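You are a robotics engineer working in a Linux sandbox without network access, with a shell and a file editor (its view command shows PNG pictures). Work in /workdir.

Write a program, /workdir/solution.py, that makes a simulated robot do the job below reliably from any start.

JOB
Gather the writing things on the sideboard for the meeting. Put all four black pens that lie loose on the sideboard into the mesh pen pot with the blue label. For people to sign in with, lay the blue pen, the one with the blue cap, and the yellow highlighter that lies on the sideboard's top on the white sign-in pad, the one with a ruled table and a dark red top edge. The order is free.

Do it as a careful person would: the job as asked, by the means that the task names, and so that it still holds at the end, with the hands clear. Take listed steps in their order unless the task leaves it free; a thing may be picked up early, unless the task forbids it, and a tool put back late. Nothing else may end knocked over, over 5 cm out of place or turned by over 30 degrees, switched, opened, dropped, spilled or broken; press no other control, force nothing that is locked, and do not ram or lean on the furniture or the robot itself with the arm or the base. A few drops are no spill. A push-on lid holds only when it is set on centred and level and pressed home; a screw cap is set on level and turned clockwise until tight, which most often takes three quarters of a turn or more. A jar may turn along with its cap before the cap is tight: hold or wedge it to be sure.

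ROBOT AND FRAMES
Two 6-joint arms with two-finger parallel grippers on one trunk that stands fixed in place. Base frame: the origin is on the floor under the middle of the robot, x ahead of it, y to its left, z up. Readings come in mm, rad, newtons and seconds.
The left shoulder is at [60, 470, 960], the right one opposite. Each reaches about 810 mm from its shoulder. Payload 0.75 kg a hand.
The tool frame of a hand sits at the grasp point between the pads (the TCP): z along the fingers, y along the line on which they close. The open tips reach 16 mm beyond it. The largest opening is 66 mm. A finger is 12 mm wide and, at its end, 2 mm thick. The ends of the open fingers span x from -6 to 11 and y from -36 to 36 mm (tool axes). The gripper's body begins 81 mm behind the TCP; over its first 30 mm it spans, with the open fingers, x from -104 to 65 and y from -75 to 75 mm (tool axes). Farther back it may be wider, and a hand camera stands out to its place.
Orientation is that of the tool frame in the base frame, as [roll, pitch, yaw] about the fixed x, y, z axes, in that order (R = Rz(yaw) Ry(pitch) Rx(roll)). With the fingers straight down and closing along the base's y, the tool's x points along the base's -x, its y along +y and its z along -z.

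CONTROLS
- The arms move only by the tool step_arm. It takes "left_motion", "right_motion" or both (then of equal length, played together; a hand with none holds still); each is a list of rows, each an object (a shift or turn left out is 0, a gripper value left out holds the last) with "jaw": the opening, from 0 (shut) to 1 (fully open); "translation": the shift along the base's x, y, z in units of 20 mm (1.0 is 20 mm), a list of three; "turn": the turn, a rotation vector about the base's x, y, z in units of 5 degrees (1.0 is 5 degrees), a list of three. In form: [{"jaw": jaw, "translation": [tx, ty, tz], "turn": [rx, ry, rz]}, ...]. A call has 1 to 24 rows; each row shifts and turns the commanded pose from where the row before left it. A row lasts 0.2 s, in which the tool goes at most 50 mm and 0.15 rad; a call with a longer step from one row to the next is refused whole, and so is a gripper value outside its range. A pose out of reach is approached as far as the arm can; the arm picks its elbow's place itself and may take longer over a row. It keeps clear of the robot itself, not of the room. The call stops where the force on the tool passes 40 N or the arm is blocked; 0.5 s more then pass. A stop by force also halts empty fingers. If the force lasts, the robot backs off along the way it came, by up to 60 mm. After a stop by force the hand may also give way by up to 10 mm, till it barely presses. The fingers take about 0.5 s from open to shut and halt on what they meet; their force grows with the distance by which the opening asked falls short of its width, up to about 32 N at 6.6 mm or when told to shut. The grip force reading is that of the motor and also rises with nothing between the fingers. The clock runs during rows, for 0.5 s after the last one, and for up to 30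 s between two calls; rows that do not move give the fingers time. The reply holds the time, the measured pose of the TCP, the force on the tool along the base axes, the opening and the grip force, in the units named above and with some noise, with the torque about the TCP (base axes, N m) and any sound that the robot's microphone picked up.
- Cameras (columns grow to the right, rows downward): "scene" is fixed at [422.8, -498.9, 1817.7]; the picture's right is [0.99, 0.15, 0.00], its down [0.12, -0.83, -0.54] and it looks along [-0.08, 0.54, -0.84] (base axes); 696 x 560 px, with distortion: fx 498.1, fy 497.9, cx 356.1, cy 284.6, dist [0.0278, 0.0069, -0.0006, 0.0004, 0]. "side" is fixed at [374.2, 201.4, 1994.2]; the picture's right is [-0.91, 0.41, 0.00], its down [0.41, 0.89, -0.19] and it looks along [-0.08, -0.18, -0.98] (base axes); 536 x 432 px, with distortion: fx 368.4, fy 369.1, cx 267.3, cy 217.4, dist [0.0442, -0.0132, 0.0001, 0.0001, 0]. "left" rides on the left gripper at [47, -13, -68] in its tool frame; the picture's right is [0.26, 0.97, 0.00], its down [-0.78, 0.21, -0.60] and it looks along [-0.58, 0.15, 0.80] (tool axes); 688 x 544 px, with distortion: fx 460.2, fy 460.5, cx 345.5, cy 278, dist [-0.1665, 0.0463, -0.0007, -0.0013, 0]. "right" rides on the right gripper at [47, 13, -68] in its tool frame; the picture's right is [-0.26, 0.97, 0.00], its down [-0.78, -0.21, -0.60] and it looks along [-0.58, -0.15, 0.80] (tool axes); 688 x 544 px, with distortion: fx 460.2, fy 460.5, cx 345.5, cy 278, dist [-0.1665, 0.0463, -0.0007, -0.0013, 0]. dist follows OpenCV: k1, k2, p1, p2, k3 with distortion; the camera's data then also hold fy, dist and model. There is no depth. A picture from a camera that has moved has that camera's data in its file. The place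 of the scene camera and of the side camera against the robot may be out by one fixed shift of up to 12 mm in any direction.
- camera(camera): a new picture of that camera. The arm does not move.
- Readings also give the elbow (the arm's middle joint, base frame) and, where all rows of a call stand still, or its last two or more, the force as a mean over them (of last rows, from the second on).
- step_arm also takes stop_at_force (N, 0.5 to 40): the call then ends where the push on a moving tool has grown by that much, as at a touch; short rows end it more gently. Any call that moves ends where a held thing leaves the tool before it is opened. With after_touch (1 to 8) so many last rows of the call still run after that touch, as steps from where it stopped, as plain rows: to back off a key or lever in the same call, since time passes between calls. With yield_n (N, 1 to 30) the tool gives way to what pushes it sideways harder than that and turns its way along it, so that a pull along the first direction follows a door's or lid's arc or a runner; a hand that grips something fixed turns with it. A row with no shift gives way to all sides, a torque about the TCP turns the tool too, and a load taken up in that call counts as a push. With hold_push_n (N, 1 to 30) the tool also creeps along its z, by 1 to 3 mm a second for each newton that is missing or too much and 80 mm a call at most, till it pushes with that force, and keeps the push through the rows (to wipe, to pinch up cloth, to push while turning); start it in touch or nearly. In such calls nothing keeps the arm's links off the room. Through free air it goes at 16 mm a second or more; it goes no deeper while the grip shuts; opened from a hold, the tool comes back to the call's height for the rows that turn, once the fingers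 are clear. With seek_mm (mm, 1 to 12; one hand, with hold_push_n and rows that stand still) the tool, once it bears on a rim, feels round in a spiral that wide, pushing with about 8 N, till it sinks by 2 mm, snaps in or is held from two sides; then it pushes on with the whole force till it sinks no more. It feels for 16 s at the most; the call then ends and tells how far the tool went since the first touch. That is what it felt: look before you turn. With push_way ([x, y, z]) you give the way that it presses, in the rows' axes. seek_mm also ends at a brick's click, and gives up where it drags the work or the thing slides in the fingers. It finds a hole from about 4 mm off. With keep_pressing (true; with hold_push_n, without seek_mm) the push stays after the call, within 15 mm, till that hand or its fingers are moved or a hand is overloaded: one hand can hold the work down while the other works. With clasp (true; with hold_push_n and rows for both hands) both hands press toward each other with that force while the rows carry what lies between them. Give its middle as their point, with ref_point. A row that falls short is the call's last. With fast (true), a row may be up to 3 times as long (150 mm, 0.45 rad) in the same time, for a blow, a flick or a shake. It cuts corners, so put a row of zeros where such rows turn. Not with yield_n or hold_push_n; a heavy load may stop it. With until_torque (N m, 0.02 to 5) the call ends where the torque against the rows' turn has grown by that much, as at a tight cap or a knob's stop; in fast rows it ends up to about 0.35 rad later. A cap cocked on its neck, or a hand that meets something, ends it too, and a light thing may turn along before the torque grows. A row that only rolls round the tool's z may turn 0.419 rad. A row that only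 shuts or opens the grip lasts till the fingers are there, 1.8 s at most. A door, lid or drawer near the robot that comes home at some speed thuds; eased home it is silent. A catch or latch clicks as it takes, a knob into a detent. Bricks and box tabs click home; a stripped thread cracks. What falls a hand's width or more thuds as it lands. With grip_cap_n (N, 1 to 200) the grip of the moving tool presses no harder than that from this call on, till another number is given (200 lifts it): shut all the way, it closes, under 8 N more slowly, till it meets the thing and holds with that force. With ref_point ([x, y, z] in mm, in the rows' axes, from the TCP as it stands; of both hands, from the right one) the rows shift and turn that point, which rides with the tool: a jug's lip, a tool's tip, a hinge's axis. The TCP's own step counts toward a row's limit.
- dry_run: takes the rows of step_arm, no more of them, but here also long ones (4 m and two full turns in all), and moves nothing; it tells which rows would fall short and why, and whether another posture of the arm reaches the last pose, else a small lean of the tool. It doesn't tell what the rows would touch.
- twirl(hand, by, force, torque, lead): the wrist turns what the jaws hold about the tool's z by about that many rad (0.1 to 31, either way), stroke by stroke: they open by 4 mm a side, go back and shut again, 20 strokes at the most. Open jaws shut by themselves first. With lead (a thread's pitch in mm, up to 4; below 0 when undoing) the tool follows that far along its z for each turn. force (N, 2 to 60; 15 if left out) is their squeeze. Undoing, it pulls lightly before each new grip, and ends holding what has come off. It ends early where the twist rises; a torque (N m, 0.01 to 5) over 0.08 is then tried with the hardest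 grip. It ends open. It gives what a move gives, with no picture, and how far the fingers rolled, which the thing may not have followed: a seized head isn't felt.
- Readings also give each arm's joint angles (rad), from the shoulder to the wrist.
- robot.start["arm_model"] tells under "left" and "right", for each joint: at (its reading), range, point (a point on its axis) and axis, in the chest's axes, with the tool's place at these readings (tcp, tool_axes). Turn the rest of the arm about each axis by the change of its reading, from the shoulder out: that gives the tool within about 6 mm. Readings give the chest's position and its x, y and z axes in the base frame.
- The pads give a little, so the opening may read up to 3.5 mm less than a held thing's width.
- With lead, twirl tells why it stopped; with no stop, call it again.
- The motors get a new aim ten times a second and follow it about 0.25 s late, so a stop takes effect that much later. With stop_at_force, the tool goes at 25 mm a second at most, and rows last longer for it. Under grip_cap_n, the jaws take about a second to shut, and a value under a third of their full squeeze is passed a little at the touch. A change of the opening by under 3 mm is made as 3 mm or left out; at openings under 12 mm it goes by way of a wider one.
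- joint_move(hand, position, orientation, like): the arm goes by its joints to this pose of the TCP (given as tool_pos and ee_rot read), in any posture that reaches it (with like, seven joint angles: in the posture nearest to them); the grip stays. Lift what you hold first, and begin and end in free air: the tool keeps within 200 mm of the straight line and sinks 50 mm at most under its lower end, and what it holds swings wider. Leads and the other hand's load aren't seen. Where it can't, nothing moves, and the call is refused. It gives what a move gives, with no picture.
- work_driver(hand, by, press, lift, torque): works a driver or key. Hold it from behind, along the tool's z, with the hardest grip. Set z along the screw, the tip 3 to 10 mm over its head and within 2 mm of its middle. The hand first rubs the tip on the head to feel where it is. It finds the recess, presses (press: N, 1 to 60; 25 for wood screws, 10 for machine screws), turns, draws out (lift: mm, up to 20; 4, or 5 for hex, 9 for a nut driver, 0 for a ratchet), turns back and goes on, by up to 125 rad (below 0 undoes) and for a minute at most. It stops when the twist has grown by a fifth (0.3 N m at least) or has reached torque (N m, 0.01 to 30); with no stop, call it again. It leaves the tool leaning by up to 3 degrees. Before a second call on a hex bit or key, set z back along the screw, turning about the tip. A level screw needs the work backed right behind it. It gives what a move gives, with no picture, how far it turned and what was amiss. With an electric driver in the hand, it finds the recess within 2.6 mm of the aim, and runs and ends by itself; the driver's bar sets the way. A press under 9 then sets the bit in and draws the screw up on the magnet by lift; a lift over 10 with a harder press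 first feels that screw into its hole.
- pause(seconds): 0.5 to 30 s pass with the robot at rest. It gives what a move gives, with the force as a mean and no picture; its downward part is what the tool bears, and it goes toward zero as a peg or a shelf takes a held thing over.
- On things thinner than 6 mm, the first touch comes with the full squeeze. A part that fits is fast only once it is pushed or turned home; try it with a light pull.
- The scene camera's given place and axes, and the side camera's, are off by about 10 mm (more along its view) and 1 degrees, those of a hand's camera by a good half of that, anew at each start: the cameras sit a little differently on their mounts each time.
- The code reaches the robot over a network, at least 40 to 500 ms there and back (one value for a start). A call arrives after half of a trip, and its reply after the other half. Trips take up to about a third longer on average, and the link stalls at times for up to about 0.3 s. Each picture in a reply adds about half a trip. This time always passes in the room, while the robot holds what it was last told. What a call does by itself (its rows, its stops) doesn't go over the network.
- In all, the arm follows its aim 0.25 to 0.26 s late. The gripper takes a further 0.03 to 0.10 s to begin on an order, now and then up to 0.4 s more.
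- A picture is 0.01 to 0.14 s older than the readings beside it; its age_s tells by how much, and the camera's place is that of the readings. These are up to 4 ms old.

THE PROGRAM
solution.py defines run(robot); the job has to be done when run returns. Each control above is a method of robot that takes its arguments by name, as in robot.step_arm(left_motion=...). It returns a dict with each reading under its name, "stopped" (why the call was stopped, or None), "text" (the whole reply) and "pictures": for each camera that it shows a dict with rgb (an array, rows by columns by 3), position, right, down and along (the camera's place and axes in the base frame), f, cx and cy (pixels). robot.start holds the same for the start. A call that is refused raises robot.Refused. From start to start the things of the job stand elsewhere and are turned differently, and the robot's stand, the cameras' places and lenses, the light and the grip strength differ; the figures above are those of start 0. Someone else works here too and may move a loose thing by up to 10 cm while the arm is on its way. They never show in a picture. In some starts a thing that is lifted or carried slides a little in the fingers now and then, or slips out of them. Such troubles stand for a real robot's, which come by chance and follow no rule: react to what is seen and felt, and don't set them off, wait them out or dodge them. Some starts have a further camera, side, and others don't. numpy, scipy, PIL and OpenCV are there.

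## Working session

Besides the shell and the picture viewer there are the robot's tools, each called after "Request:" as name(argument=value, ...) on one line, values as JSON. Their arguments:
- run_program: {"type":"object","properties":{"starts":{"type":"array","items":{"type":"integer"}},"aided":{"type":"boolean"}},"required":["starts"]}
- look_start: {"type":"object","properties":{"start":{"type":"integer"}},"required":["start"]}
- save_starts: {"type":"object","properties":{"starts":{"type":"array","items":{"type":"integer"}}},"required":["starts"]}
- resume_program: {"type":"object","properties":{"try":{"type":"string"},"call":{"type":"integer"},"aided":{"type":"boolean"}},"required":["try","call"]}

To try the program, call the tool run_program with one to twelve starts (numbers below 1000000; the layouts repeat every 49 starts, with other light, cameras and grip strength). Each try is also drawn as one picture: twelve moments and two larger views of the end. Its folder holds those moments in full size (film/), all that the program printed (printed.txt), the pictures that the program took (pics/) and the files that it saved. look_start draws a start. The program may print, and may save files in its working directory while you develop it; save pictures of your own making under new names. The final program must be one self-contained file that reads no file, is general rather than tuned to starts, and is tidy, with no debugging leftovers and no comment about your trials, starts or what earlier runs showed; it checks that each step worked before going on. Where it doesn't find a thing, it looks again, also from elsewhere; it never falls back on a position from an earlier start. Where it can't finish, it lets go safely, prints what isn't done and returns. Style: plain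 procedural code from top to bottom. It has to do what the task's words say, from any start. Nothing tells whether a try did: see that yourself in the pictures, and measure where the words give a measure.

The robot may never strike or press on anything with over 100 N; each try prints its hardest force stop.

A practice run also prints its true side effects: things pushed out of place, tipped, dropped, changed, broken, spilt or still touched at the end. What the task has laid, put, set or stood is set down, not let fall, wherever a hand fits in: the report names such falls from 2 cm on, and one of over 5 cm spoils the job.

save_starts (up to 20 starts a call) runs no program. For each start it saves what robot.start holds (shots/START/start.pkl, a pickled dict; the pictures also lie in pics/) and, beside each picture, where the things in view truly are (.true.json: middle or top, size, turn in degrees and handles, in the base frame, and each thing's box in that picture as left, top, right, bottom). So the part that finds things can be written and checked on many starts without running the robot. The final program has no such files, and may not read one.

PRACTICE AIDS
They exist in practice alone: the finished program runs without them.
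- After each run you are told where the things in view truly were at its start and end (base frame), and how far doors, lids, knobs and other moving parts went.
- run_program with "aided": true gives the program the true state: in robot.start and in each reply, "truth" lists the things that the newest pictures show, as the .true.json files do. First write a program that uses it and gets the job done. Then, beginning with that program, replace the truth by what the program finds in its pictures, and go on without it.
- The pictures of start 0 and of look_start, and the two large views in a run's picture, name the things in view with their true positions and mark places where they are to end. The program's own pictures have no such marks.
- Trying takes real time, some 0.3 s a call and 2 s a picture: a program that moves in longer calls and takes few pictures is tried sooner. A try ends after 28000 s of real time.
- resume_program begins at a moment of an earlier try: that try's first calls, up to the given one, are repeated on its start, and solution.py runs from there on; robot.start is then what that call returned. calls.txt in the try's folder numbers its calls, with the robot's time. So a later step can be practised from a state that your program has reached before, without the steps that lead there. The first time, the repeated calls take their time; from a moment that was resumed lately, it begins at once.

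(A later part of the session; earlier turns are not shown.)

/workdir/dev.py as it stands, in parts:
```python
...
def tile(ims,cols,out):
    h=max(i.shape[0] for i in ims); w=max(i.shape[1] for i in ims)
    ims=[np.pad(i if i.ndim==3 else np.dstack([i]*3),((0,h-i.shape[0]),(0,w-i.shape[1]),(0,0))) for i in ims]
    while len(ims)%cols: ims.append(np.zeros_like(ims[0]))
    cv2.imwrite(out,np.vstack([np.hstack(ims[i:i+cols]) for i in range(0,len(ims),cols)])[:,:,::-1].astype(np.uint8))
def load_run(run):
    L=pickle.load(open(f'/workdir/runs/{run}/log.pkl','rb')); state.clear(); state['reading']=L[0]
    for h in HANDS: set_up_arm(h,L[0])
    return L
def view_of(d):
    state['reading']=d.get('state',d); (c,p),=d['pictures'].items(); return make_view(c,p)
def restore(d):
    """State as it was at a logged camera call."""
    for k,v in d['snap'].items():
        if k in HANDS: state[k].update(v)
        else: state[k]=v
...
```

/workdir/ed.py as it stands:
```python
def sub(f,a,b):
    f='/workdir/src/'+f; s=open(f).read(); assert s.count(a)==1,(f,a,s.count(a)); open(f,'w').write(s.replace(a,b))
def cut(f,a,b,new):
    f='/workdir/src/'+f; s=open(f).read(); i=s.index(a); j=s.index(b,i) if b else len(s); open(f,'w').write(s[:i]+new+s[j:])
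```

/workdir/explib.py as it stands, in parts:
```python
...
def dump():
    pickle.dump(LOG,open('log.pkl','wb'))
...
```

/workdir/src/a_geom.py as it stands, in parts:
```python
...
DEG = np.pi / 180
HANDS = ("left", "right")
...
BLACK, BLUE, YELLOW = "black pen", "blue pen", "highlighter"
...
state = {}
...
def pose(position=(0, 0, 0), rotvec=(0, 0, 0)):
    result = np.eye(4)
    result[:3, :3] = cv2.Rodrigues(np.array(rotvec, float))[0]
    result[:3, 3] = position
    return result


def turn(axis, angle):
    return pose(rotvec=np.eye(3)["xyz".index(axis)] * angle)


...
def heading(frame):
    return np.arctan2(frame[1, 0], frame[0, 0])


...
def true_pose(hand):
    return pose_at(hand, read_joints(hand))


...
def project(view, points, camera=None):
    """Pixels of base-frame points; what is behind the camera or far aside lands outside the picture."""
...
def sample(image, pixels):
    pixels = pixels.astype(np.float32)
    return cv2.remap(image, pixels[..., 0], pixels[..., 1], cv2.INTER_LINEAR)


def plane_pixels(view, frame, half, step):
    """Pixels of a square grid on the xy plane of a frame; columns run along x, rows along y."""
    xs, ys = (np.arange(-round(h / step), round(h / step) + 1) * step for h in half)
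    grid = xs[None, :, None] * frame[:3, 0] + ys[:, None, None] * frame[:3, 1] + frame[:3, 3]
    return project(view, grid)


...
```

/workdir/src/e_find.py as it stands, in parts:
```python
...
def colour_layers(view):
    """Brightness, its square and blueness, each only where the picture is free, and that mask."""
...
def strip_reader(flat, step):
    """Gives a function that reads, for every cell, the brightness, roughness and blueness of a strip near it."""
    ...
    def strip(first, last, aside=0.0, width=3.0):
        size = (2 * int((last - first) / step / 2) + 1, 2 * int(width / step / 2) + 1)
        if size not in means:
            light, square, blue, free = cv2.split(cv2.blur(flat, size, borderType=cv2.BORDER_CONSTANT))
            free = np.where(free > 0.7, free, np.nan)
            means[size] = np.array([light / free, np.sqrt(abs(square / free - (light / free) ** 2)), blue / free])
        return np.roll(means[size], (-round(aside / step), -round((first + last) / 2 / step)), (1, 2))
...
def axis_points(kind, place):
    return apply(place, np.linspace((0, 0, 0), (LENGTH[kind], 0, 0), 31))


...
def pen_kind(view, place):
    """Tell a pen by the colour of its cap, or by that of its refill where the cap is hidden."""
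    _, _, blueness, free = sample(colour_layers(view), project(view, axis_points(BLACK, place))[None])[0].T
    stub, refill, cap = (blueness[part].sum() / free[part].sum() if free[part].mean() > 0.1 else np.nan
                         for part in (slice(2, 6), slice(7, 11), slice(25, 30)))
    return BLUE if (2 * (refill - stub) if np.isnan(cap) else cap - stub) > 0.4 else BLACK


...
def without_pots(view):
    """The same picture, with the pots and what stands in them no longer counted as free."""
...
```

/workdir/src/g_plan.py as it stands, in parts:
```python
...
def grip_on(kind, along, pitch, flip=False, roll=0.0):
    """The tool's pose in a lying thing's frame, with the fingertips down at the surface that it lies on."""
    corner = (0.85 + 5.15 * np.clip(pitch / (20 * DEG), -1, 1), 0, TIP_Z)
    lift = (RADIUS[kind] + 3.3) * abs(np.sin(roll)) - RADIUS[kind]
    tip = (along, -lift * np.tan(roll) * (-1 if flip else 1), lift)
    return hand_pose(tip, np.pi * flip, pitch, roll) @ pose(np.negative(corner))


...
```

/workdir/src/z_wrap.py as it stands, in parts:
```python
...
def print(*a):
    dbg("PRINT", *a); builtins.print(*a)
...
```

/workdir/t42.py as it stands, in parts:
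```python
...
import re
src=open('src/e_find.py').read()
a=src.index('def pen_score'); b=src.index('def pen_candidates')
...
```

View /workdir/v/a.png

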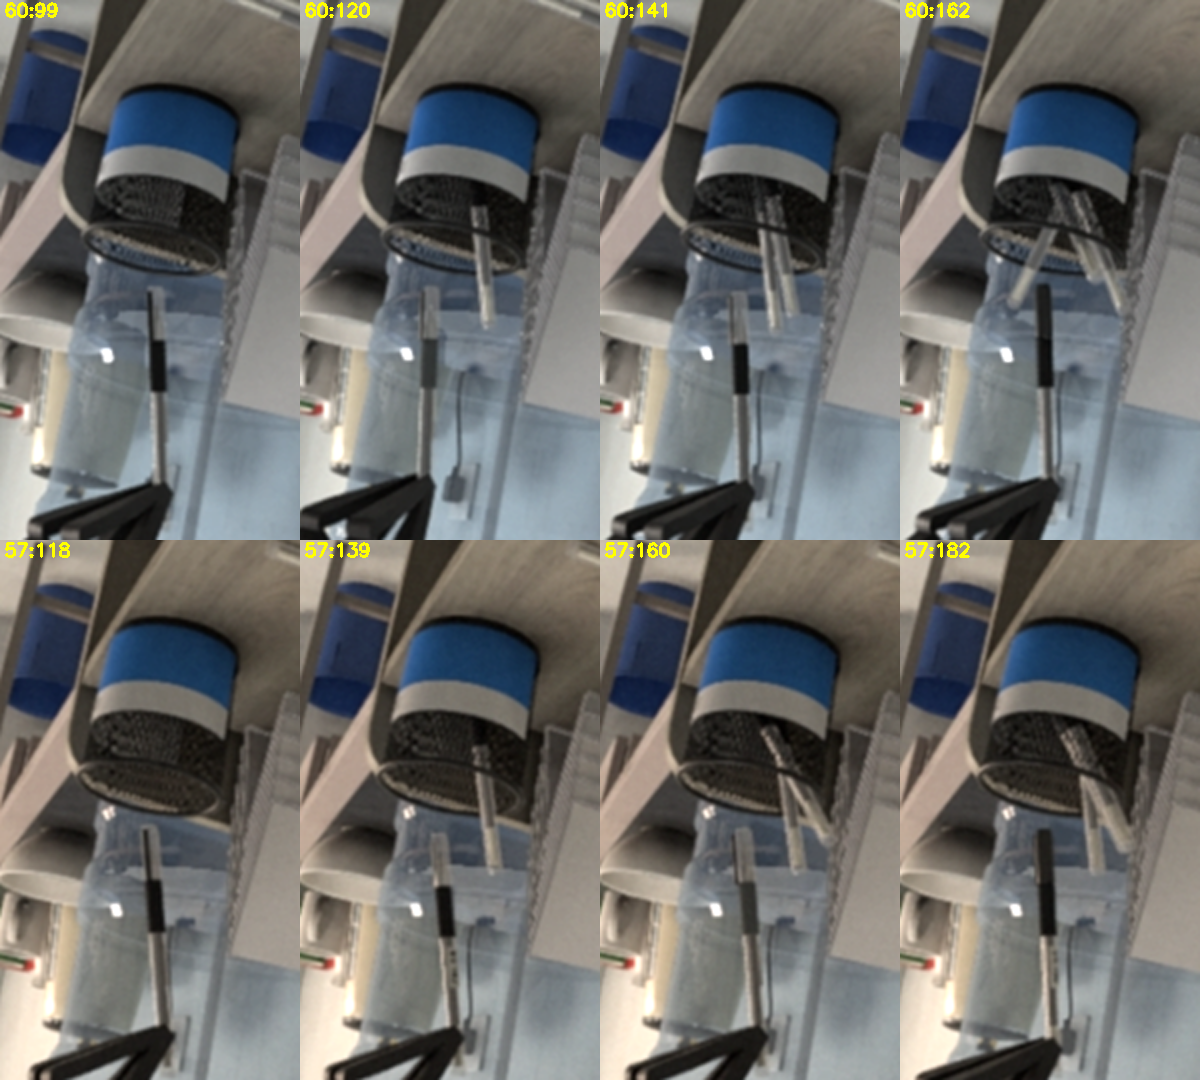

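```bash
cd /workdir && for s in 54 57 55; do echo == $s; grep "notice\|PLAN" runs/013_start$s/out.txt | sed 's/array//g; s/  */ /g' | cut -c1-190; done
```

```text
== 54
[37 t73] notice left highl 1.00 [-120.9 422.6 8. ] -0 known 1
[39 t77] notice left known 1
[41 t81] notice left blue 0.86 [-111.4 122.6 4.7] 178 known 2
[44 t92] notice right blue 0.98 [-111.4 118.5 4.7] 180 known 2
[46 t96] notice right blue 1.01 [-112. 118. 4.7] 180 known 2
[48 t100] notice right black 0.94 [ -39.7 -190.2 4.7] 0|black 0.88 [ -59.7 -166.1 4.7] 1|black 0.80 [ -46.1 -154.5 4.7] 0|black 0.61 [ -29.1 -205. 4.7] -2 known 6
[48 t100] PLAN ('right', 'black 0.94 [ -39.7 -190.2 4.7] 0', 'pad', 'black 0.94 [-31.5 -84. 12.7] 0', 0.55, 86, ([ 0., 8., -7.]))
[50 t105] notice right black 0.95 [ -59.5 -166.7 4.7] 1|black 0.95 [ -39.3 -190.8 4.7] 0|black 0.85 [ -45.7 -155.1 4.7] 0|black 0.64 [ -28.5 -205.5 4.7] -2 known 6
[67 t131] notice right black 0.83 [-30.7 -83.3 12.7] 0 known 6
[67 t131] PLAN ('right', 'black 0.64 [ -28.5 -205.5 4.7] -2', 'pad', 'black 0.64 [-56.5 -60. 12.7] 0', 0.36, 70, ([180., 0., 7.]))
[70 t140] notice right black 0.87 [ -61.8 -167. 4.7] 1|black 0.75 [ -30.7 -205.7 4.7] -2|black 0.70 [ -48.3 -155.3 4.7] 0 known 6
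[87 t165] notice right black 0.89 [-34.2 -83.5 12.7] 1|black 0.73 [-56.7 -58.8 12.7] -0 known 6
[87 t165] PLAN ('right', 'black 0.89 [-34.2 -83.5 12.7] 1', 'pot', 'black 0.89 [-103.3 -278. 85.3] 180', 1.0, 24, ([ 0., 35., 0.]))
[93 t179] notice right black 0.94 [-31. -82.9 12.7] -0|black 0.63 [-52.8 -59. 12.7] 0 known 6
[108 t209] PLAN ('right', 'black 0.63 [-52.8 -59. 12.7] 0', 'pot', 'black 0.63 [-103.3 -302. 85.3] 180', 1.0, 24, ([ 0., 35., 0.]))
[112 t218] notice right black 0.67 [-53. -58.5 12.7] 1 known 5
[129 t249] PLAN ('right', 'black 0.70 [ -48.3 -155.3 4.7] 0', 'pot', 'black 0.70 [-103.5 -291.7 85.3] 165', 0.57, 24, ([ 0., 35., -13.]))
[133 t259] notice right black 0.69 [ -45.1 -155.3 4.7] 0|black 0.51 [ -59. -167.3 4.7] 0 known 4
[151 t291] PLAN ('right', 'black 0.51 [ -59. -167.3 4.7] 0', 'pot', 'black 0.51 [-103.5 -291.7 85.3] 165', 0.58, 17, ([ 0., 35., -13.]))
[155 t301] notice right black 0.77 [ -59.2 -167.6 4.7] -0 known 3
[173 t333] PLAN ('left', 'highl 1.00 [-120.9 422.6 8. ] -0', 'pad', 'highl 1.00 [-23. 23.2 16. ] -45', 0.61, 62, ([ 0., 45., 0.]))
[177 t345] notice left highl 1.00 [-120.2 422.6 8. ] 0 known 2
[192 t371] notice left highl 1.00 [-17.2 17.6 16. ] -45 known 2
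[192 t371] PLAN ('right', 'blue 1.01 [-112. 118. 4.7] 180', 'pad', 'blue 1.01 [ 8.4 -60.8 12.7] 180', 0.67, 70, ([180., 15., 0.]))
[195 t382] notice right blue 1.00 [-111.8 118.4 4.7] 180 known 2
[212 t409] notice right highl 1.00 [-23.5 24.5 16. ] -46|blue 0.81 [ 8.7 -60.3 12.7] 180 known 2
[212 t409] PLAN None
[214 t412] notice right known 2
[216 t416] notice right highl 1.00 [-21.5 22.1 16. ] -45|black 0.77 [ 8.1 -57.7 12.7] 176 known 2
[216 t416] PLAN ('right', 'black 0.77 [ 8.1 -57.7 12.7] 176', 'pad', 'black 0.77 [-54.6 -84.8 12.7] -0', 0.77, 70, ([180., 8., 0.]))
[218 t420] notice right known 2
[220 t424] notice right blue 1.08 [ 7.5 -60. 12.7] 180 known 2
[220 t424] PLAN None
[222 t428] notice right known 2
[224 t433] notice right highl 1.00 [-21.6 22.2 16. ] -45|black 0.80 [ 8.1 -58.1 12.7] 176 known 2
[224 t433] PLAN ('right', 'black 0.80 [ 8.1 -58.1 12.7] 176', 'pad', 'black 0.80 [-54.6 -84.8 12.7] -0', 0.77, 70, ([180., 8., 0.]))
[226 t436] notice right highl 1.00 [-23. 23.2 16. ] -45|blue 1.01 [ 7. -58.8 12.7] 177 known 2
[226 t436] PLAN None
[228 t440] notice right known 2
[230 t445] notice right highl 1.00 [-21.5 22.5 16. ] -45|blue 0.80 [ 8.6 -58.4 12.7] 176 known 2
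[230 t445] PLAN None
== 57
[37 t81] notice left highl 1.00 [-120.9 420.6 8. ] -0 known 1
[39 t84] notice left known 1
[41 t89] notice left highl 1.00 [-123.4 419.3 8. ] -0|blue 0.95 [-110.8 118.4 4.7] -179 known 2
[43 t93] notice left blue 0.97 [-112.1 119.4 4.7] 180 known 2
[46 t104] notice right blue 0.98 [-111. 118. 4.7] 180 known 2
[48 t109] notice right black 0.92 [ -40.1 -190.5 4.7] 0|black 0.90 [ -60.2 -166.5 4.7] 1|black 0.89 [ -46. -154.7 4.7] 1|black 0.62 [ -29.1 -205.3 4.7] -2 known 6
[48 t109] PLAN ('right', 'black 0.90 [ -60.2 -166.5 4.7] 1', 'pad', 'black 0.90 [-74.5 -84. 12.7] 0', 0.58, 86, ([0., 0., 0.]))
[50 t114] notice right black 0.93 [ -39.8 -190.6 4.7] 1|black 0.93 [ -59.8 -166.9 4.7] 1|black 0.88 [ -45.7 -155.4 4.7] 0|black 0.68 [ -29.3 -205.5 4.7] -2 known 6
[67 t140] notice right black 0.85 [-75.8 -81.5 12.7] 0|black 0.71 [ -46. -147.2 4.7] 2 known 6
[67 t140] PLAN ('right', 'black 0.93 [ -39.8 -190.6 4.7] 1', 'pad', 'black 0.93 [-91.5 -48. 12.7] 0', 0.42, 86, ([ 0., 8., -7.]))
[69 t144] notice right black 0.97 [ -45.7 -148.8 4.7] 1|black 0.93 [ -39.8 -191.3 4.7] 0|black 0.67 [ -28.8 -206.1 4.7] -2 known 6
[86 t172] notice right black 0.84 [-75.8 -78.4 12.7] 1|black 0.73 [-91. -49. 12.7] 1 known 6
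[86 t172] PLAN ('right', 'black 0.67 [ -28.8 -206.1 4.7] -2', 'pad', 'black 0.67 [-74.5 -24. 12.7] 0', 0.22, 108, ([ 0., 22., -7.]))
[88 t176] notice right black 0.96 [ -46. -149.2 4.7] 1|black 0.54 [ -29.1 -206.4 4.7] -2 known 6
[105 t202] notice right black 0.79 [-90.6 -49. 12.7] 0|black 0.77 [-75. -78.4 12.7] 1|black 0.56 [-74.4 -19. 12.7] -2 known 6
[105 t202] PLAN ('right', 'black 0.79 [-90.6 -49. 12.7] 0', 'pot', 'black 0.79 [-105.3 -276. 85.3] 180', 1.0, 24, ([ 0., 35., 0.]))
[108 t211] notice right black 0.85 [-90.6 -49.5 12.7] 0|black 0.78 [-75.6 -77.1 12.7] 2|black 0.71 [-74.3 -19.3 12.7] -1 known 6
[123 t241] PLAN ('right', 'black 0.78 [-75.6 -77.1 12.7] 2', 'pot', 'black 0.78 [-105.3 -300. 85.3] 180', 1.0, 24, ([ 0., 35., 0.]))
[127 t250] notice right black 0.95 [-75.3 -78.5 12.7] 0|black 0.54 [-74.6 -19.7 12.7] -1|black 0.50 [ -45.9 -147.3 4.7] 1 known 5
[144 t282] PLAN ('right', 'black 0.54 [-74.6 -19.7 12.7] -1', 'pot', 'black 0.54 [-105.3 -288. 85.3] 180', 1.0, 24, ([ 0., 35., 0.]))
[148 t292] notice right black 0.68 [-74.7 -18.1 12.7] 2 known 4
[165 t324] PLAN ('right', 'black 0.50 [ -45.9 -147.3 4.7] 1', 'pot', 'black 0.50 [-105.5 -289.7 85.3] 165', 0.8, 17, ([ 0., 35., -7.]))
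[169 t334] notice right black 0.69 [ -45.5 -148.3 4.7] 1 known 3
[187 t367] PLAN ('left', 'highl 1.00 [-123.4 419.3 8. ] -0', 'pad', 'highl 1.00 [-50. 36. 16.] -30', 0.48, 62, ([ 0., 38., 7.]))
[191 t379] notice left highl 1.00 [-119.9 421.3 8. ] 0 known 2
[206 t404] notice left highl 1.00 [-47.6 35.1 16. ] -30 known 2
[206 t404] PLAN ('right', 'blue 0.98 [-111. 118. 4.7] 180', 'pad', 'blue 0.98 [ 6.5 -36. 12.7] -180', 0.65, 70, ([180., 45., 0.]))
[209 t417] notice right highl 1.00 [-48.5 36.7 16. ] -29|blue 0.98 [-112.6 119. 4.7] 180 known 2
[225 t444] notice right blue 1.21 [ 8.2 -36. 12.7] 180 known 2
[225 t444] PLAN None
[227 t447] notice right known 2
[229 t452] notice right highl 1.00 [-47.7 35.7 16. ] -30|blue 1.04 [ 7.5 -35.2 12.7] 179 known 2
[229 t452] PLAN None
== 55
[37 t81] notice left highl 1.00 [-121. 422.5 8. ] -0 known 1
[39 t85] notice left known 1
[41 t90] notice left known 1
[43 t94] notice left blue 1.00 [-112.5 120.2 4.7] -180 known 2
[46 t105] notice right known 2
[48 t109] notice right black 0.92 [ -39.5 -191. 4.7] 1|black 0.87 [ -59.8 -167. 4.7] 1|black 0.85 [ -45.6 -155.5 4.7] 0|black 0.65 [ -29.1 -206. 4.7] -2 known 6
[48 t109] PLAN ('right', 'black 0.87 [ -59.8 -167. 4.7] 1', 'pot', 'black 0.87 [ -92.2 -325. 85.3] 150', 0.79, 24, ([ 0., 35., 0.]))
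[51 t118] notice right black 0.87 [ -59.7 -167.1 4.7] 1|black 0.85 [ -39.5 -191.2 4.7] 0|black 0.82 [ -45.7 -155.5 4.7] 0|black 0.44 [ -28.5 -206. 4.7] -2 known 6
[66 t146] PLAN ('right', 'black 0.82 [ -45.7 -155.5 4.7] 0', 'pot', 'black 0.82 [-104.2 -345.7 85.3] 150', 0.87, 24, ([ 0., 25., 0.]))
[70 t155] notice right black 0.88 [ -45.5 -152.9 4.7] -1|black 0.70 [ -39.8 -191.5 4.7] -2|black 0.41 [ -28.5 -205.7 4.7] -2 known 5
[87 t188] PLAN ('right', 'black 0.70 [ -39.8 -191.5 4.7] -2', 'pot', 'black 0.70 [ -99.3 -336.7 85.3] 135', 0.69, 24, ([ 0., 35., -7.]))
[91 t197] notice right black 0.87 [ -39. -191.2 4.7] 0|black 0.49 [ -28.4 -206. 4.7] -2 known 4
[109 t230] PLAN ('right', 'black 0.49 [ -28.4 -206. 4.7] -2', 'pot', 'black 0.49 [-106. -330. 87.2] 135', 0.43, 17, ([ 0., 35., -13.]))
[112 t238] notice right black 0.46 [ -28.8 -207.2 4.7] -2 known 3
[130 t271] PLAN ('left', 'highl 1.00 [-121. 422.5 8. ] -0', 'pad', 'highl 1.00 [-50. 36. 16.] -30', 0.48, 62, ([ 0., 38., 7.]))
[134 t282] notice left highl 1.00 [-122.5 422. 8. ] 0 known 2
[149 t309] notice left highl 1.00 [-44.7 35.9 16. ] -30 known 2
[149 t309] PLAN ('right', 'blue 1.00 [-112.5 120.2 4.7] -180', 'pad', 'blue 1.00 [ 6.5 -36. 12.7] -180', 0.66, 70, ([180., 45., 0.]))
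[152 t321] notice right highl 1.00 [-46. 36.1 16. ] -30|blue 1.03 [-112.4 118.4 4.7] 180 known 2
[170 t352] notice right blue 1.05 [ 7.2 -37.8 12.7] 179 known 2
[170 t352] PLAN None
[172 t355] notice right known 2
[174 t360] notice right highl 1.00 [-45.2 35. 16. ] -30|blue 0.99 [ 7.3 -37.8 12.7] 180 known 2
[174 t360] PLAN None
```

```bash
cd /workdir && cat t45.py && python t45.py 013_start54 216 220 226 230
```

```text
from dev import *
run=sys.argv[1]; ids=[int(a) for a in sys.argv[2:]]
L=load_run(run); ims=[]
for i in ids:
    restore(L[i]); v=view_of(L[i]); im=v['rgb'].astype(float); im=np.clip(im*150/np.percentile(im,80),0,255)
    im[v['free']<0.5]=im[v['free']<0.5]*0.6+(100,0,0); im=im.astype(np.uint8)
    h=v.get('hand')
    if h and state[h]['tips'] is not None:
        for p in state[h]['tips']: cv2.circle(im,tuple(p.astype(int)),3,(0,255,0),-1)
    for t in state['things']:
        px=project(v,axis_points(t['kind'],t['place']))[[0,-1]].astype(int); cv2.line(im,tuple(px[0]),tuple(px[1]),(0,255,255),1)
    cv2.putText(im,str(i),(4,16),0,0.6,(255,255,0),2); ims.append(im)
tile(ims,2,'v/a.png')
```

View /workdir/v/a.png

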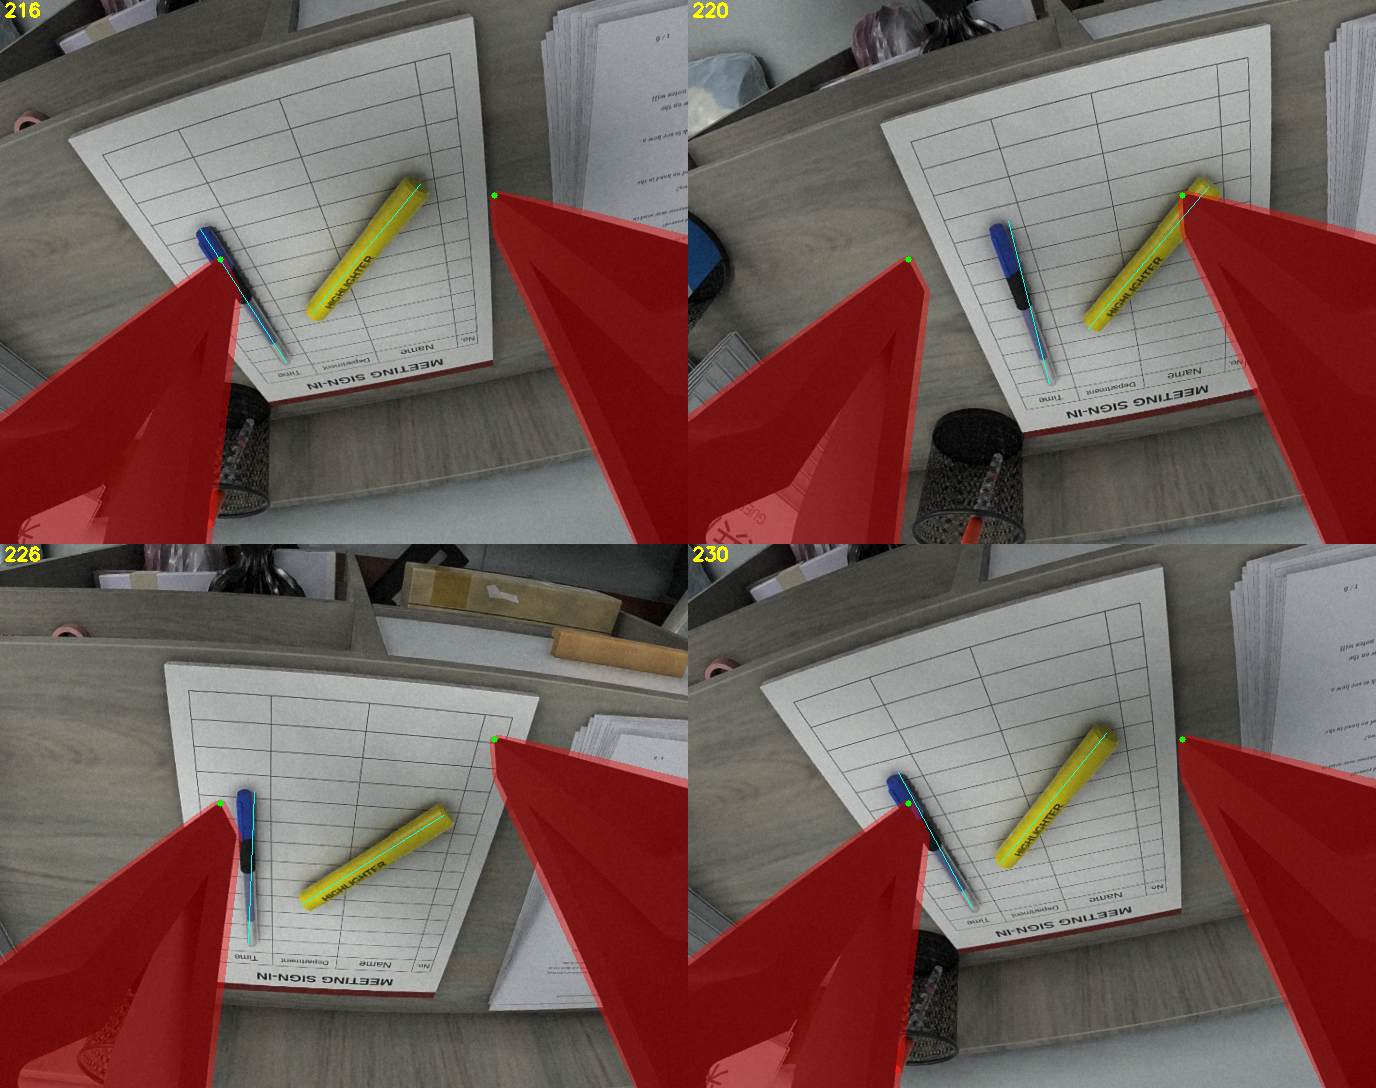

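```bash
cd /workdir && cat > t56.py <<'E'
from dev import *
import os
rows=[]
for run in sorted(r for r in os.listdir('runs') if r[:3] in ('012','013') or r in ('011_start38','011_start34','011_start12','011_start9')):
    L=load_run(run); cams=[(i,d) for i,d in enumerate(L) if d['call'] in('camera','end')]
    for (i,d),(j,e) in zip(cams,cams[1:]):
        if d['kw']['camera'] not in HANDS or not d['snap']['pots']: continue
        old=d['snap']['things']; new=[t for t in e['snap']['things'] if 'score' in t and t['kind']!=YELLOW and not t.get('lost') and not any(np.allclose(t['place'],o['place']) for o in old)]
        if not new: continue
        restore(d); v=without_pots(view_of(d))
        for t in new:
            blue=abs(heading(np.linalg.inv(state['top'])@t['place']))>1.2
            flat=sample(colour_layers(v),plane_pixels(v,t['place']@pose((73,0,0)),(80,10),1.0))
            rows.append(dict(run=run,i=i,blue=blue,kind=t['kind'],flat=flat,score=t['score']))
pickle.dump(rows,open('kinds.pkl','wb')); print(len(rows),sum(r['blue'] for r in rows))
E
python t56.py; cat > t57.py <<'E'
import pickle,numpy as np
np.set_printoptions(linewidth=200,suppress=True,precision=2)
rows=pickle.load(open('kinds.pkl','rb'))
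def m(f,a,b,y,w=1):
    p=f[10+y-w:11+y+w,a+7:b+7].reshape(-1,4); return p[:,2].sum()/p[:,3].sum() if p[:,3].mean()>0.3 else np.nan
out=[]
for r in rows:
    f=r['flat']; stub=m(f,10,26,0); caps=[m(f,124,143,y)-stub for y in (-6,-3,0,3,6)]
    out.append((r['blue'],caps[2],np.fmax.reduce(caps),m(f,35,52,0)-stub,np.fmax.reduce([m(f,35,52,y,0) for y in(-2,-1,0,1,2)])-stub))
out=np.array(out,float)
for b in (0,1):
    o=out[out[:,0]==b]; print(b,len(o))
    for k,n in enumerate(('cap','capmax','refill','refmax'),1):
        x=np.sort(o[:,k][np.isfinite(o[:,k])]); print('  ',n,len(x),x[:6],np.median(x),x[-6:])
E
python t57.py
```

```text
353 80
0 273
   cap 257 [-0.05  0.01  0.02  0.02  0.02  0.02] 0.059532634913921356 [0.09 0.09 0.09 0.09 0.1  0.11]
   capmax 258 [0.02 0.02 0.02 0.02 0.03 0.03] 0.06354190409183502 [0.1  0.11 0.12 0.12 0.14 0.16]
   refill 273 [0.01 0.01 0.01 0.02 0.02 0.02] 0.07021839171648026 [0.08 0.08 0.09 0.09 0.09 0.09]
   refmax 273 [0.02 0.05 0.05 0.05 0.05 0.06] 0.07557351142168045 [0.09 0.09 0.1  0.1  0.1  0.1 ]
1 80
   cap 57 [0.1  0.24 0.35 0.46 0.72 0.94] 1.095469355583191 [1.21 1.21 1.22 1.22 1.24 1.28]
   capmax 59 [0.27 0.46 0.9  0.95 0.99 1.01] 1.1289533376693726 [1.25 1.28 1.29 1.3  1.3  1.3 ]
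   refill 80 [0.22 0.23 0.23 0.24 0.24 0.25] 0.31033337116241455 [0.35 0.35 0.35 0.35 0.36 0.36]
   refmax 80 [0.23 0.24 0.25 0.25 0.25 0.26] 0.3203052431344986 [0.37 0.37 0.37 0.37 0.37 0.37]
```

```bash
cd /workdir && python - <<'E'
from ed import *
sub('e_find.py','''    """Tell a pen by the colour of its cap, or by that of its refill where the cap is hidden."""''','''    """Tell the blue pen by its cap or by its refill, as either may be hidden."""''')
sub('e_find.py','''    return BLUE if (2 * (refill - stub) if np.isnan(cap) else cap - stub) > 0.4 else BLACK''','''    return BLUE if cap - stub > 0.4 or refill - stub > 0.165 else BLACK''')
E
cat > t58.py <<'E'
from dev import *
import os
rows=[]
for run in sorted(r for r in os.listdir('runs') if r[:3] in sys.argv[1:]):
    L=load_run(run); cams=[(i,d) for i,d in enumerate(L) if d['call'] in('camera','end')]
    for (i,d),(j,e) in zip(cams,cams[1:]):
        if d['kw']['camera'] not in HANDS or not d['snap']['pots']: continue
        old=d['snap']['things']; new=[t for t in e['snap']['things'] if 'score' in t and t['kind']!=YELLOW and not t.get('lost') and not any(np.allclose(t['place'],o['place']) for o in old)]
        if not new: continue
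        restore(d); v=without_pots(view_of(d))
        for t in new:
            blue=abs(heading(np.linalg.inv(state['top'])@t['place']))>1.2
            _, _, blueness, free = sample(colour_layers(v), project(v, axis_points(BLACK, t['place']))[None])[0].T
            stub, refill, cap = (blueness[part].sum() / free[part].sum() if free[part].mean() > 0.1 else np.nan for part in (slice(2, 6), slice(7, 11), slice(25, 30)))
            rows.append((blue,pen_kind(v,t['place'])==BLUE,refill-stub,cap-stub))
rows=np.array(rows,float); print(len(rows),'wrong',(rows[:,0]!=rows[:,1]).sum())
for b in (0,1):
    for k in (2,3):
        x=np.sort(rows[rows[:,0]==b,k]); x=x[np.isfinite(x)]; print(b,k,x[:5],x[-5:])
E
python t58.py 012 013
```

```text
260 wrong 0
0 2 [-0.    0.    0.01  0.02  0.02] [0.09 0.09 0.09 0.09 0.1 ]
0 3 [-0.05  0.01  0.01  0.02  0.02] [0.1  0.1  0.1  0.11 0.12]
1 2 [0.22 0.23 0.24 0.24 0.25] [0.36 0.36 0.36 0.37 0.37]
1 3 [0.17 0.39 0.46 0.74 0.89] [1.18 1.22 1.23 1.23 1.31]
```

```bash
cd /workdir && cat > mkhover.py <<'E'
from dev import *
import os,re
out=[]
for run in sorted(r for r in os.listdir('runs') if r[:3] in sys.argv[1:]):
    L=load_run(run); plans=[]
    for l in open(f'runs/{run}/out.txt'):
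        m=re.match(r"\[(\d+) .*PLAN \('right'.*'pot'.*, (\d+), array\(\[(.*)\]\)",l)
        if m: plans.append((int(m[1]),int(m[2]),[float(x) for x in m[3].split(',')]))
    for i,d in enumerate(L):
        if d['call']=='camera' and d['kw']['camera']=='left' and d['snap']['pots'] and d['state']['right_finger_force']>15:
            restore(d); v=view_of(d); _,along,(y,p,r)=[p for p in plans if p[0]<=i][-1]
            out.append(dict(run=run,i=i,view={k:x for k,x in v.items() if k!='free'},free=v['free'].astype(np.uint8),tool=true_pose('right'),along=along,grip=grip_on(BLACK,along,p*DEG,False,r*DEG),pot=state['pots'][0]['at'],table=state['table']))
pickle.dump(out,open('hover.pkl','wb')); print(len(out))
E
python mkhover.py 012 013; cat > t59.py <<'E'
from dev import *
H=pickle.load(open('hover.pkl','rb')); ims=[]
for h in H[int(sys.argv[1])::2]:
    v=h['view']; v['free']=h['free'].astype(np.float32)
    held=h['tool']@np.linalg.inv(h['grip']); x=held[:3,0]; z=h['tool'][:3,1]; z=z-x*(x@z); z/=np.linalg.norm(z)
    fr=np.eye(4); fr[:3,:3]=np.c_[x,np.cross(z,x),z]; fr[:3,3]=held[:3,3]
    px=plane_pixels(v,fr@pose((80,0,0)),(90,45),0.6); im=sample(v['rgb'],px).astype(float); im=np.clip(im*200/np.percentile(im,90),0,255)*(0.5+0.5*sample(v['free'],px))[...,None]
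    im=np.ascontiguousarray(im.astype(np.uint8)); im[75,::6]=(255,0,0); cv2.putText(im,f"{h['run'][9:]}:{h['i']}",(4,16),0,0.5,(255,255,0),1); ims.append(im)
tile(ims,4,'v/a.png')
E
python t59.py 0
```

```text
60
```

View /workdir/v/a.png

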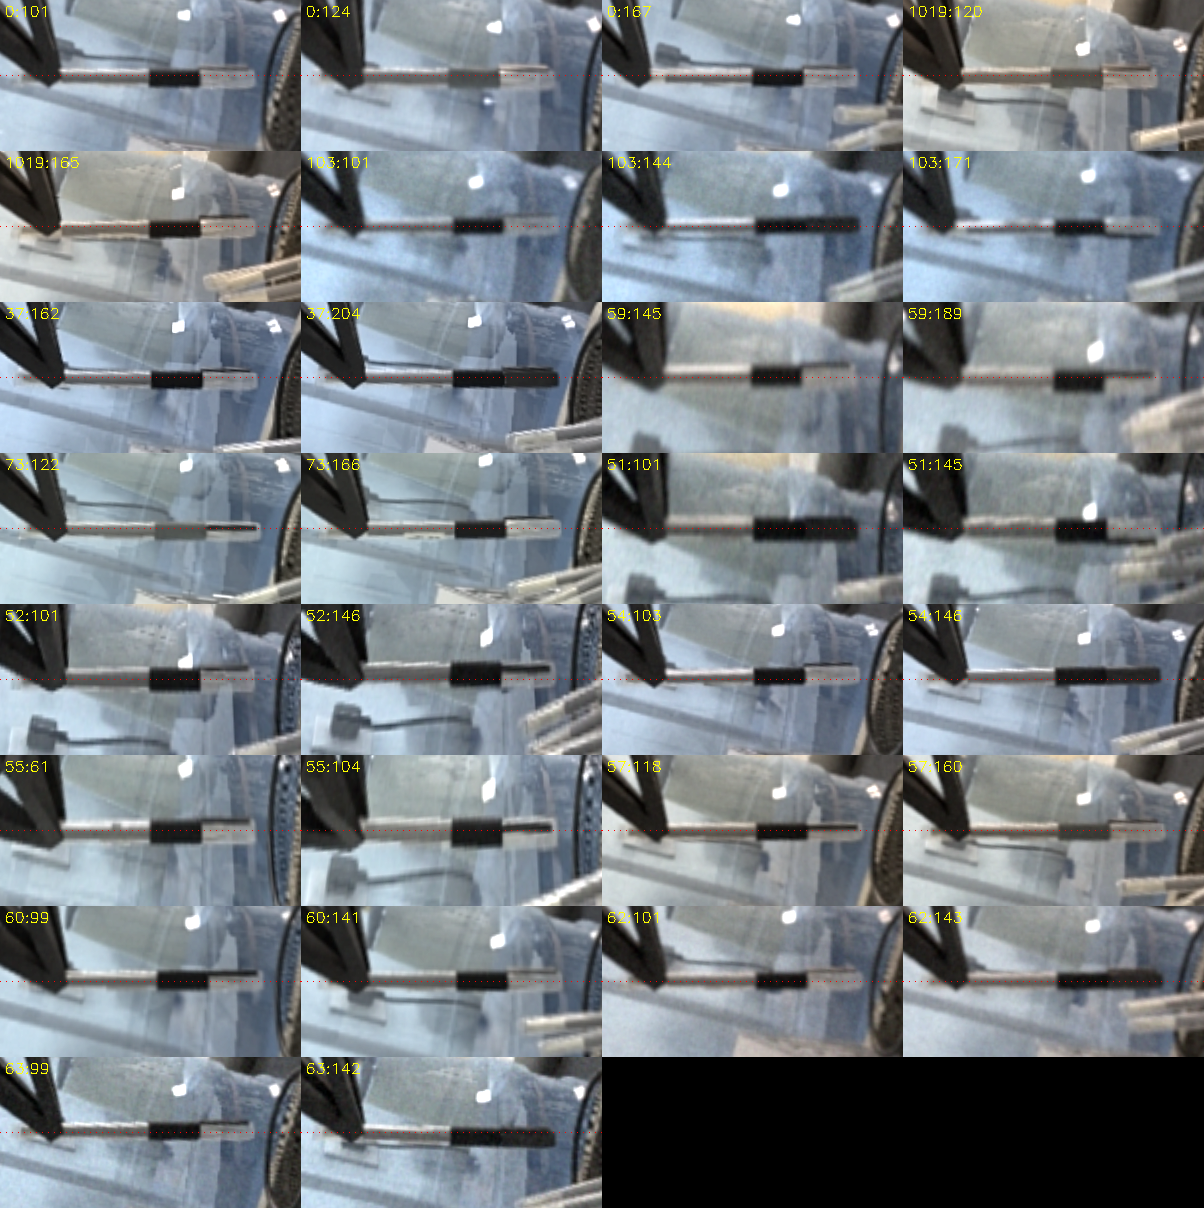

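```bash
cd /workdir && cat > t60.py <<'E'
from dev import *
H=pickle.load(open('hover.pkl','rb'))
def held_score(strip):
    def contrast(first, last, aside, width):
        return np.array([strip(first, last, side * aside) for side in (-1, 1)]) - strip(first, last, 0, width)
    grip, barrel = contrast(85, 107, 9, 6), contrast(45, 76, 8, 3)
    dark = np.minimum(grip[:, 0].min(0), strip(62, 76)[0] - strip(85, 107, 0, 6)[0])
    line = np.hypot(barrel[:, 0], 3 * barrel[:, 2]).min(0)
    rough = strip(45, 76)[1] + strip(85,107,0,6)[1]
    return dark, line, rough, (barrel[:,2].min(0))
res=[]
for h in H:
    v=h['view']; v['free']=h['free'].astype(np.float32); t=time.process_time()
    out=[]
    for a in np.arange(-30,101,2.0):
        held=h['tool']@pose((0,0,10))@turn('y',a*DEG)@pose((0,0,-10))@np.linalg.inv(h['grip'])
        flat=sample(colour_layers(v),plane_pixels(v,held@turn('x',np.pi/2)@pose((50,0,0)),(75,21),1.5))
        c=np.array(held_score(strip_reader(flat,1.5)))[:,9:-9,6:28]
        s=np.nan_to_num(np.minimum(c[0],0.4)+np.minimum(c[1],0.3)-c[2]+0.01*c[0],nan=-1); k=np.unravel_index(s.argmax(),s.shape); out.append((a,s[k],(k[0]-5)*1.5,(k[1]+6)*1.5-25,*c[:,k[0],k[1]]))
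    out=np.array(out); near=out[abs(out[:,0])<=4]; far=out[abs(out[:,0])>10]
    print(h['run'][9:],h['i'],near[near[:,1].argmax()],far[far[:,1].argmax()])
    v.pop('layers')
E
python t60.py
```

```text
0 101 [ 2.    0.48  0.   -2.5   1.13  0.61  0.23  0.14] [30.    0.23  3.   -1.    0.15  0.22  0.14 -0.06]
0 103 [ 2.    0.49  0.   -1.    1.16  0.61  0.22  0.13] [28.    0.22  1.5  -2.5   0.14  0.23  0.15 -0.07]
0 124 [ 0.    0.48 -1.5  -4.    0.25  0.59  0.08  0.11] [ 12.     0.21   7.5  -16.     0.29   0.28   0.36  -0.06]
0 145 [ 0.    0.5  -3.   -2.5   1.23  0.49  0.21  0.11] [32.    0.23  1.5  -1.    0.14  0.19  0.11 -0.05]
0 167 [ 0.    0.43 -1.5  -1.    1.25  0.48  0.28  0.13] [32.    0.24  3.   -8.5   0.16  0.18  0.1  -0.06]
1019 99 [ 0.    0.55 -1.5  -2.5   1.19  0.61  0.16  0.16] [38.    0.11  0.    0.5   0.12  0.1   0.12 -0.  ]
1019 120 [ 0.    0.48 -1.5  -2.5   0.25  0.44  0.07  0.08] [30.    0.04  0.    8.    0.13  0.11  0.2  -0.03]
1019 143 [-2.    0.53 -4.5  -1.    1.2   0.51  0.18  0.12] [36.    0.11 -3.   11.    0.12  0.11  0.12 -0.  ]
1019 165 [-2.    0.59 -4.5  -2.5   1.17  0.48  0.13  0.11] [28.    0.14  7.5   0.5   0.12  0.23  0.22 -0.08]
1019 169 [-2.    0.62 -6.   -1.    1.19  0.5   0.09  0.02] [26.    0.13  6.   -1.    0.08  0.26  0.22 -0.09]
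103 101 [0.   0.41 0.   0.5  1.14 0.44 0.3  0.12] [34.    0.17  0.    0.5   0.13  0.15  0.11 -0.03]
103 122 [-2.    0.51 -3.    3.5   0.4   0.32  0.19  0.01] [20.    0.15  3.   -8.5   0.11  0.22  0.18 -0.08]
103 144 [-2.    0.45 -3.    3.5   1.14  0.36  0.26  0.04] [18.    0.13  1.5  -8.5   0.06  0.23  0.16 -0.08]
103 167 [ 0.    0.43 -1.5   0.5   1.21  0.3   0.28  0.05] [34.    0.13 -1.5   8.    0.13  0.11  0.11 -0.02]
103 171 [-2.    0.48 -4.5   0.5   1.16  0.36  0.23  0.05] [34.    0.13  6.   -1.    0.12  0.1   0.09 -0.02]
37 141 [ 0.    0.61 -1.5   0.5   1.2   0.59  0.1   0.15] [26.    0.11  1.5  -2.5   0.07  0.19  0.16 -0.08]
37 162 [ 0.    0.57 -1.5  -1.    1.2   0.62  0.14  0.15] [ 28.     0.22  -7.5  -16.     0.11   0.21   0.1   -0.04]
37 183 [ 0.    0.53 -1.5  -1.    0.31  0.53  0.08  0.14] [ 28.     0.19  -3.   -11.5    0.08   0.23   0.12  -0.07]
37 204 [ 0.    0.62 -1.5   2.    1.2   0.53  0.09  0.13] [ 26.     0.19  -4.5  -14.5    0.06   0.25   0.12  -0.07]
59 124 [ 0.    0.51 -1.5  -1.    0.34  0.35  0.13  0.05] [28.    0.1   7.5  -4.    0.13  0.24  0.26 -0.08]
59 145 [-2.    0.54 -1.5  -2.5   1.14  0.32  0.17  0.05] [ 18.     0.2   -4.5  -13.     0.05   0.21   0.06  -0.06]
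59 167 [-2.    0.56 -3.    3.5   1.14  0.33  0.15  0.  ] [38.    0.09  7.5   2.    0.14  0.1   0.15 -0.07]
59 189 [ 0.    0.58 -4.5  -1.    0.68  0.25  0.08  0.01] [ 16.     0.11  -3.   -11.5   -0.05   0.28   0.12  -0.07]
73 101 [ 2.    0.62 -1.5   0.5   1.1   0.55  0.09  0.16] [ 16.     0.13  -3.   -14.5    0.02   0.27   0.16  -0.1 ]
73 122 [2.   0.5  0.   0.5  0.28 0.59 0.08 0.15] [26.    0.12  1.5  -1.    0.07  0.19  0.14 -0.08]
73 144 [ 0.    0.59 -3.    2.    1.05  0.56  0.12  0.13] [ 26.     0.13   1.5  -16.     0.08   0.17   0.12  -0.08]
73 166 [2.   0.58 1.5  3.5  1.13 0.48 0.13 0.11] [22.    0.12  0.   -2.5   0.07  0.18  0.13 -0.08]
51 80 [0.   0.59 0.   0.5  0.36 0.47 0.08 0.07] [22.    0.09  4.5  -5.5   0.1   0.27  0.27 -0.08]
51 101 [-2.    0.58 -3.   -1.    1.24  0.35  0.13 -0.02] [ 16.     0.26  -4.5  -11.5    0.05   0.29   0.08  -0.06]
51 123 [-2.    0.59 -3.    0.5   1.19  0.51  0.13  0.  ] [34.    0.1   7.5  -4.    0.09  0.27  0.26 -0.1 ]
51 145 [ 0.    0.64 -3.    2.    0.89  0.33  0.07 -0.01] [ 14.     0.17  -6.   -16.     0.     0.31   0.13  -0.05]
52 80 [ 0.    0.56  0.   -1.    0.32  0.57  0.07  0.08] [40.    0.15 -1.5  12.5   0.15  0.1   0.1  -0.01]
52 101 [ 0.    0.64 -1.5  -1.    1.09  0.44  0.07  0.04] [18.    0.15 -1.5  -5.5  -0.01  0.31  0.14 -0.07]
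52 124 [ 0.    0.58  1.5  -2.5   1.18  0.37  0.13  0.01] [ 18.     0.21  -7.5  -16.     0.06   0.23   0.08  -0.04]
52 146 [2.   0.65 6.   0.5  0.45 0.29 0.04 0.05] [-24.     0.     7.5  -13.    -0.06   0.12   0.06  -0.02]
52 150 [2.   0.63 4.5  0.5  0.49 0.35 0.07 0.06] [ 14.     0.2   -3.   -14.5   -0.03   0.31   0.07  -0.06]
54 103 [-2.    0.48 -1.5   2.    1.23  0.61  0.24  0.13] [ 30.     0.24  -6.   -16.     0.18   0.17   0.11  -0.04]
54 124 [-2.    0.47 -1.5   2.    0.33  0.56  0.17  0.13] [22.    0.08  7.5   3.5   0.1   0.24  0.26 -0.08]
54 146 [ 0.    0.64  1.5  -1.    1.13  0.56  0.07  0.12] [36.    0.07  3.   15.5   0.1   0.08  0.12 -0.01]
54 168 [-2.    0.6  -1.5  -1.    1.22  0.52  0.11  0.1 ] [32.    0.06 -7.5  -8.5   0.15  0.01  0.11 -0.  ]
55 61 [-2.    0.6  -3.   -1.    1.1   0.52  0.11  0.1 ] [38.    0.09  7.5  11.    0.04  0.14  0.09 -0.03]
55 82 [ 0.    0.62 -1.5   2.    1.05  0.39  0.09  0.04] [36.    0.11  7.5  -1.    0.09  0.18  0.16 -0.08]
55 104 [ 2.    0.63  0.   -2.5   0.64  0.28  0.06  0.06] [32.    0.12  7.5  -4.    0.07  0.26  0.21 -0.07]
55 125 [ 2.    0.47 -1.5  -2.5   0.2   0.29  0.02  0.05] [28.    0.08  7.5   0.5   0.09  0.09  0.1  -0.06]
57 118 [ 0.    0.48 -1.5   2.    1.18  0.52  0.23  0.09] [34.    0.14 -3.    5.    0.14  0.13  0.12 -0.  ]
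57 139 [ 0.    0.46 -1.5   2.    1.4   0.3   0.25  0.08] [34.    0.14 -7.5  14.    0.14  0.13  0.12 -0.01]
57 160 [ 0.    0.58 -1.5   3.5   0.45  0.43  0.13  0.09] [34.    0.15 -6.    8.    0.14  0.12  0.11 -0.01]
57 182 [ 0.    0.44 -1.5   0.5   1.43  0.24  0.22  0.07] [34.    0.13 -6.   11.    0.15  0.1   0.11 -0.01]
60 99 [0.   0.56 0.   2.   1.25 0.57 0.15 0.1 ] [34.    0.17  3.   14.    0.17  0.11  0.11 -0.01]
60 120 [2.   0.66 0.   5.   0.39 0.38 0.03 0.04] [36.    0.06  7.5   2.    0.09  0.13  0.15 -0.07]
60 141 [0.   0.58 0.   3.5  1.16 0.5  0.13 0.08] [38.    0.09 -4.5  15.5   0.14  0.06  0.1  -0.01]
60 162 [0.   0.54 0.   3.5  1.22 0.45 0.17 0.1 ] [36.    0.14 -4.5  15.5   0.16  0.08  0.1  -0.01]
62 101 [0.   0.5  0.   2.   1.2  0.6  0.21 0.14] [26.    0.24  1.5  -5.5   0.14  0.22  0.12 -0.07]
62 122 [0.   0.59 0.   2.   0.38 0.49 0.1  0.1 ] [18.    0.14  4.5   3.5   0.11  0.3   0.26 -0.09]
62 143 [0.   0.49 0.   3.5  1.18 0.62 0.22 0.14] [ 28.     0.22  -4.5  -11.5    0.15   0.17   0.11  -0.05]
62 165 [-2.    0.51 -1.5   2.    1.23  0.51  0.21  0.08] [30.    0.1  -7.5  -8.5   0.13  0.06  0.1  -0.02]
63 99 [ 0.    0.55  0.   -1.    1.12  0.66  0.16  0.13] [36.    0.15  3.    9.5   0.14  0.13  0.12 -0.  ]
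63 120 [ 0.    0.59  0.   -1.    0.38  0.39  0.1   0.07] [28.    0.06  7.5  -4.    0.12  0.23  0.29 -0.06]
63 142 [ 2.    0.58 -1.5  -2.5   1.09  0.52  0.13  0.09] [20.    0.13  3.    0.5   0.06  0.3   0.23 -0.08]
63 164 [ 0.    0.53  0.   -1.    1.2   0.51  0.18  0.08] [20.    0.08  7.5  -4.    0.1   0.26  0.27 -0.09]
```

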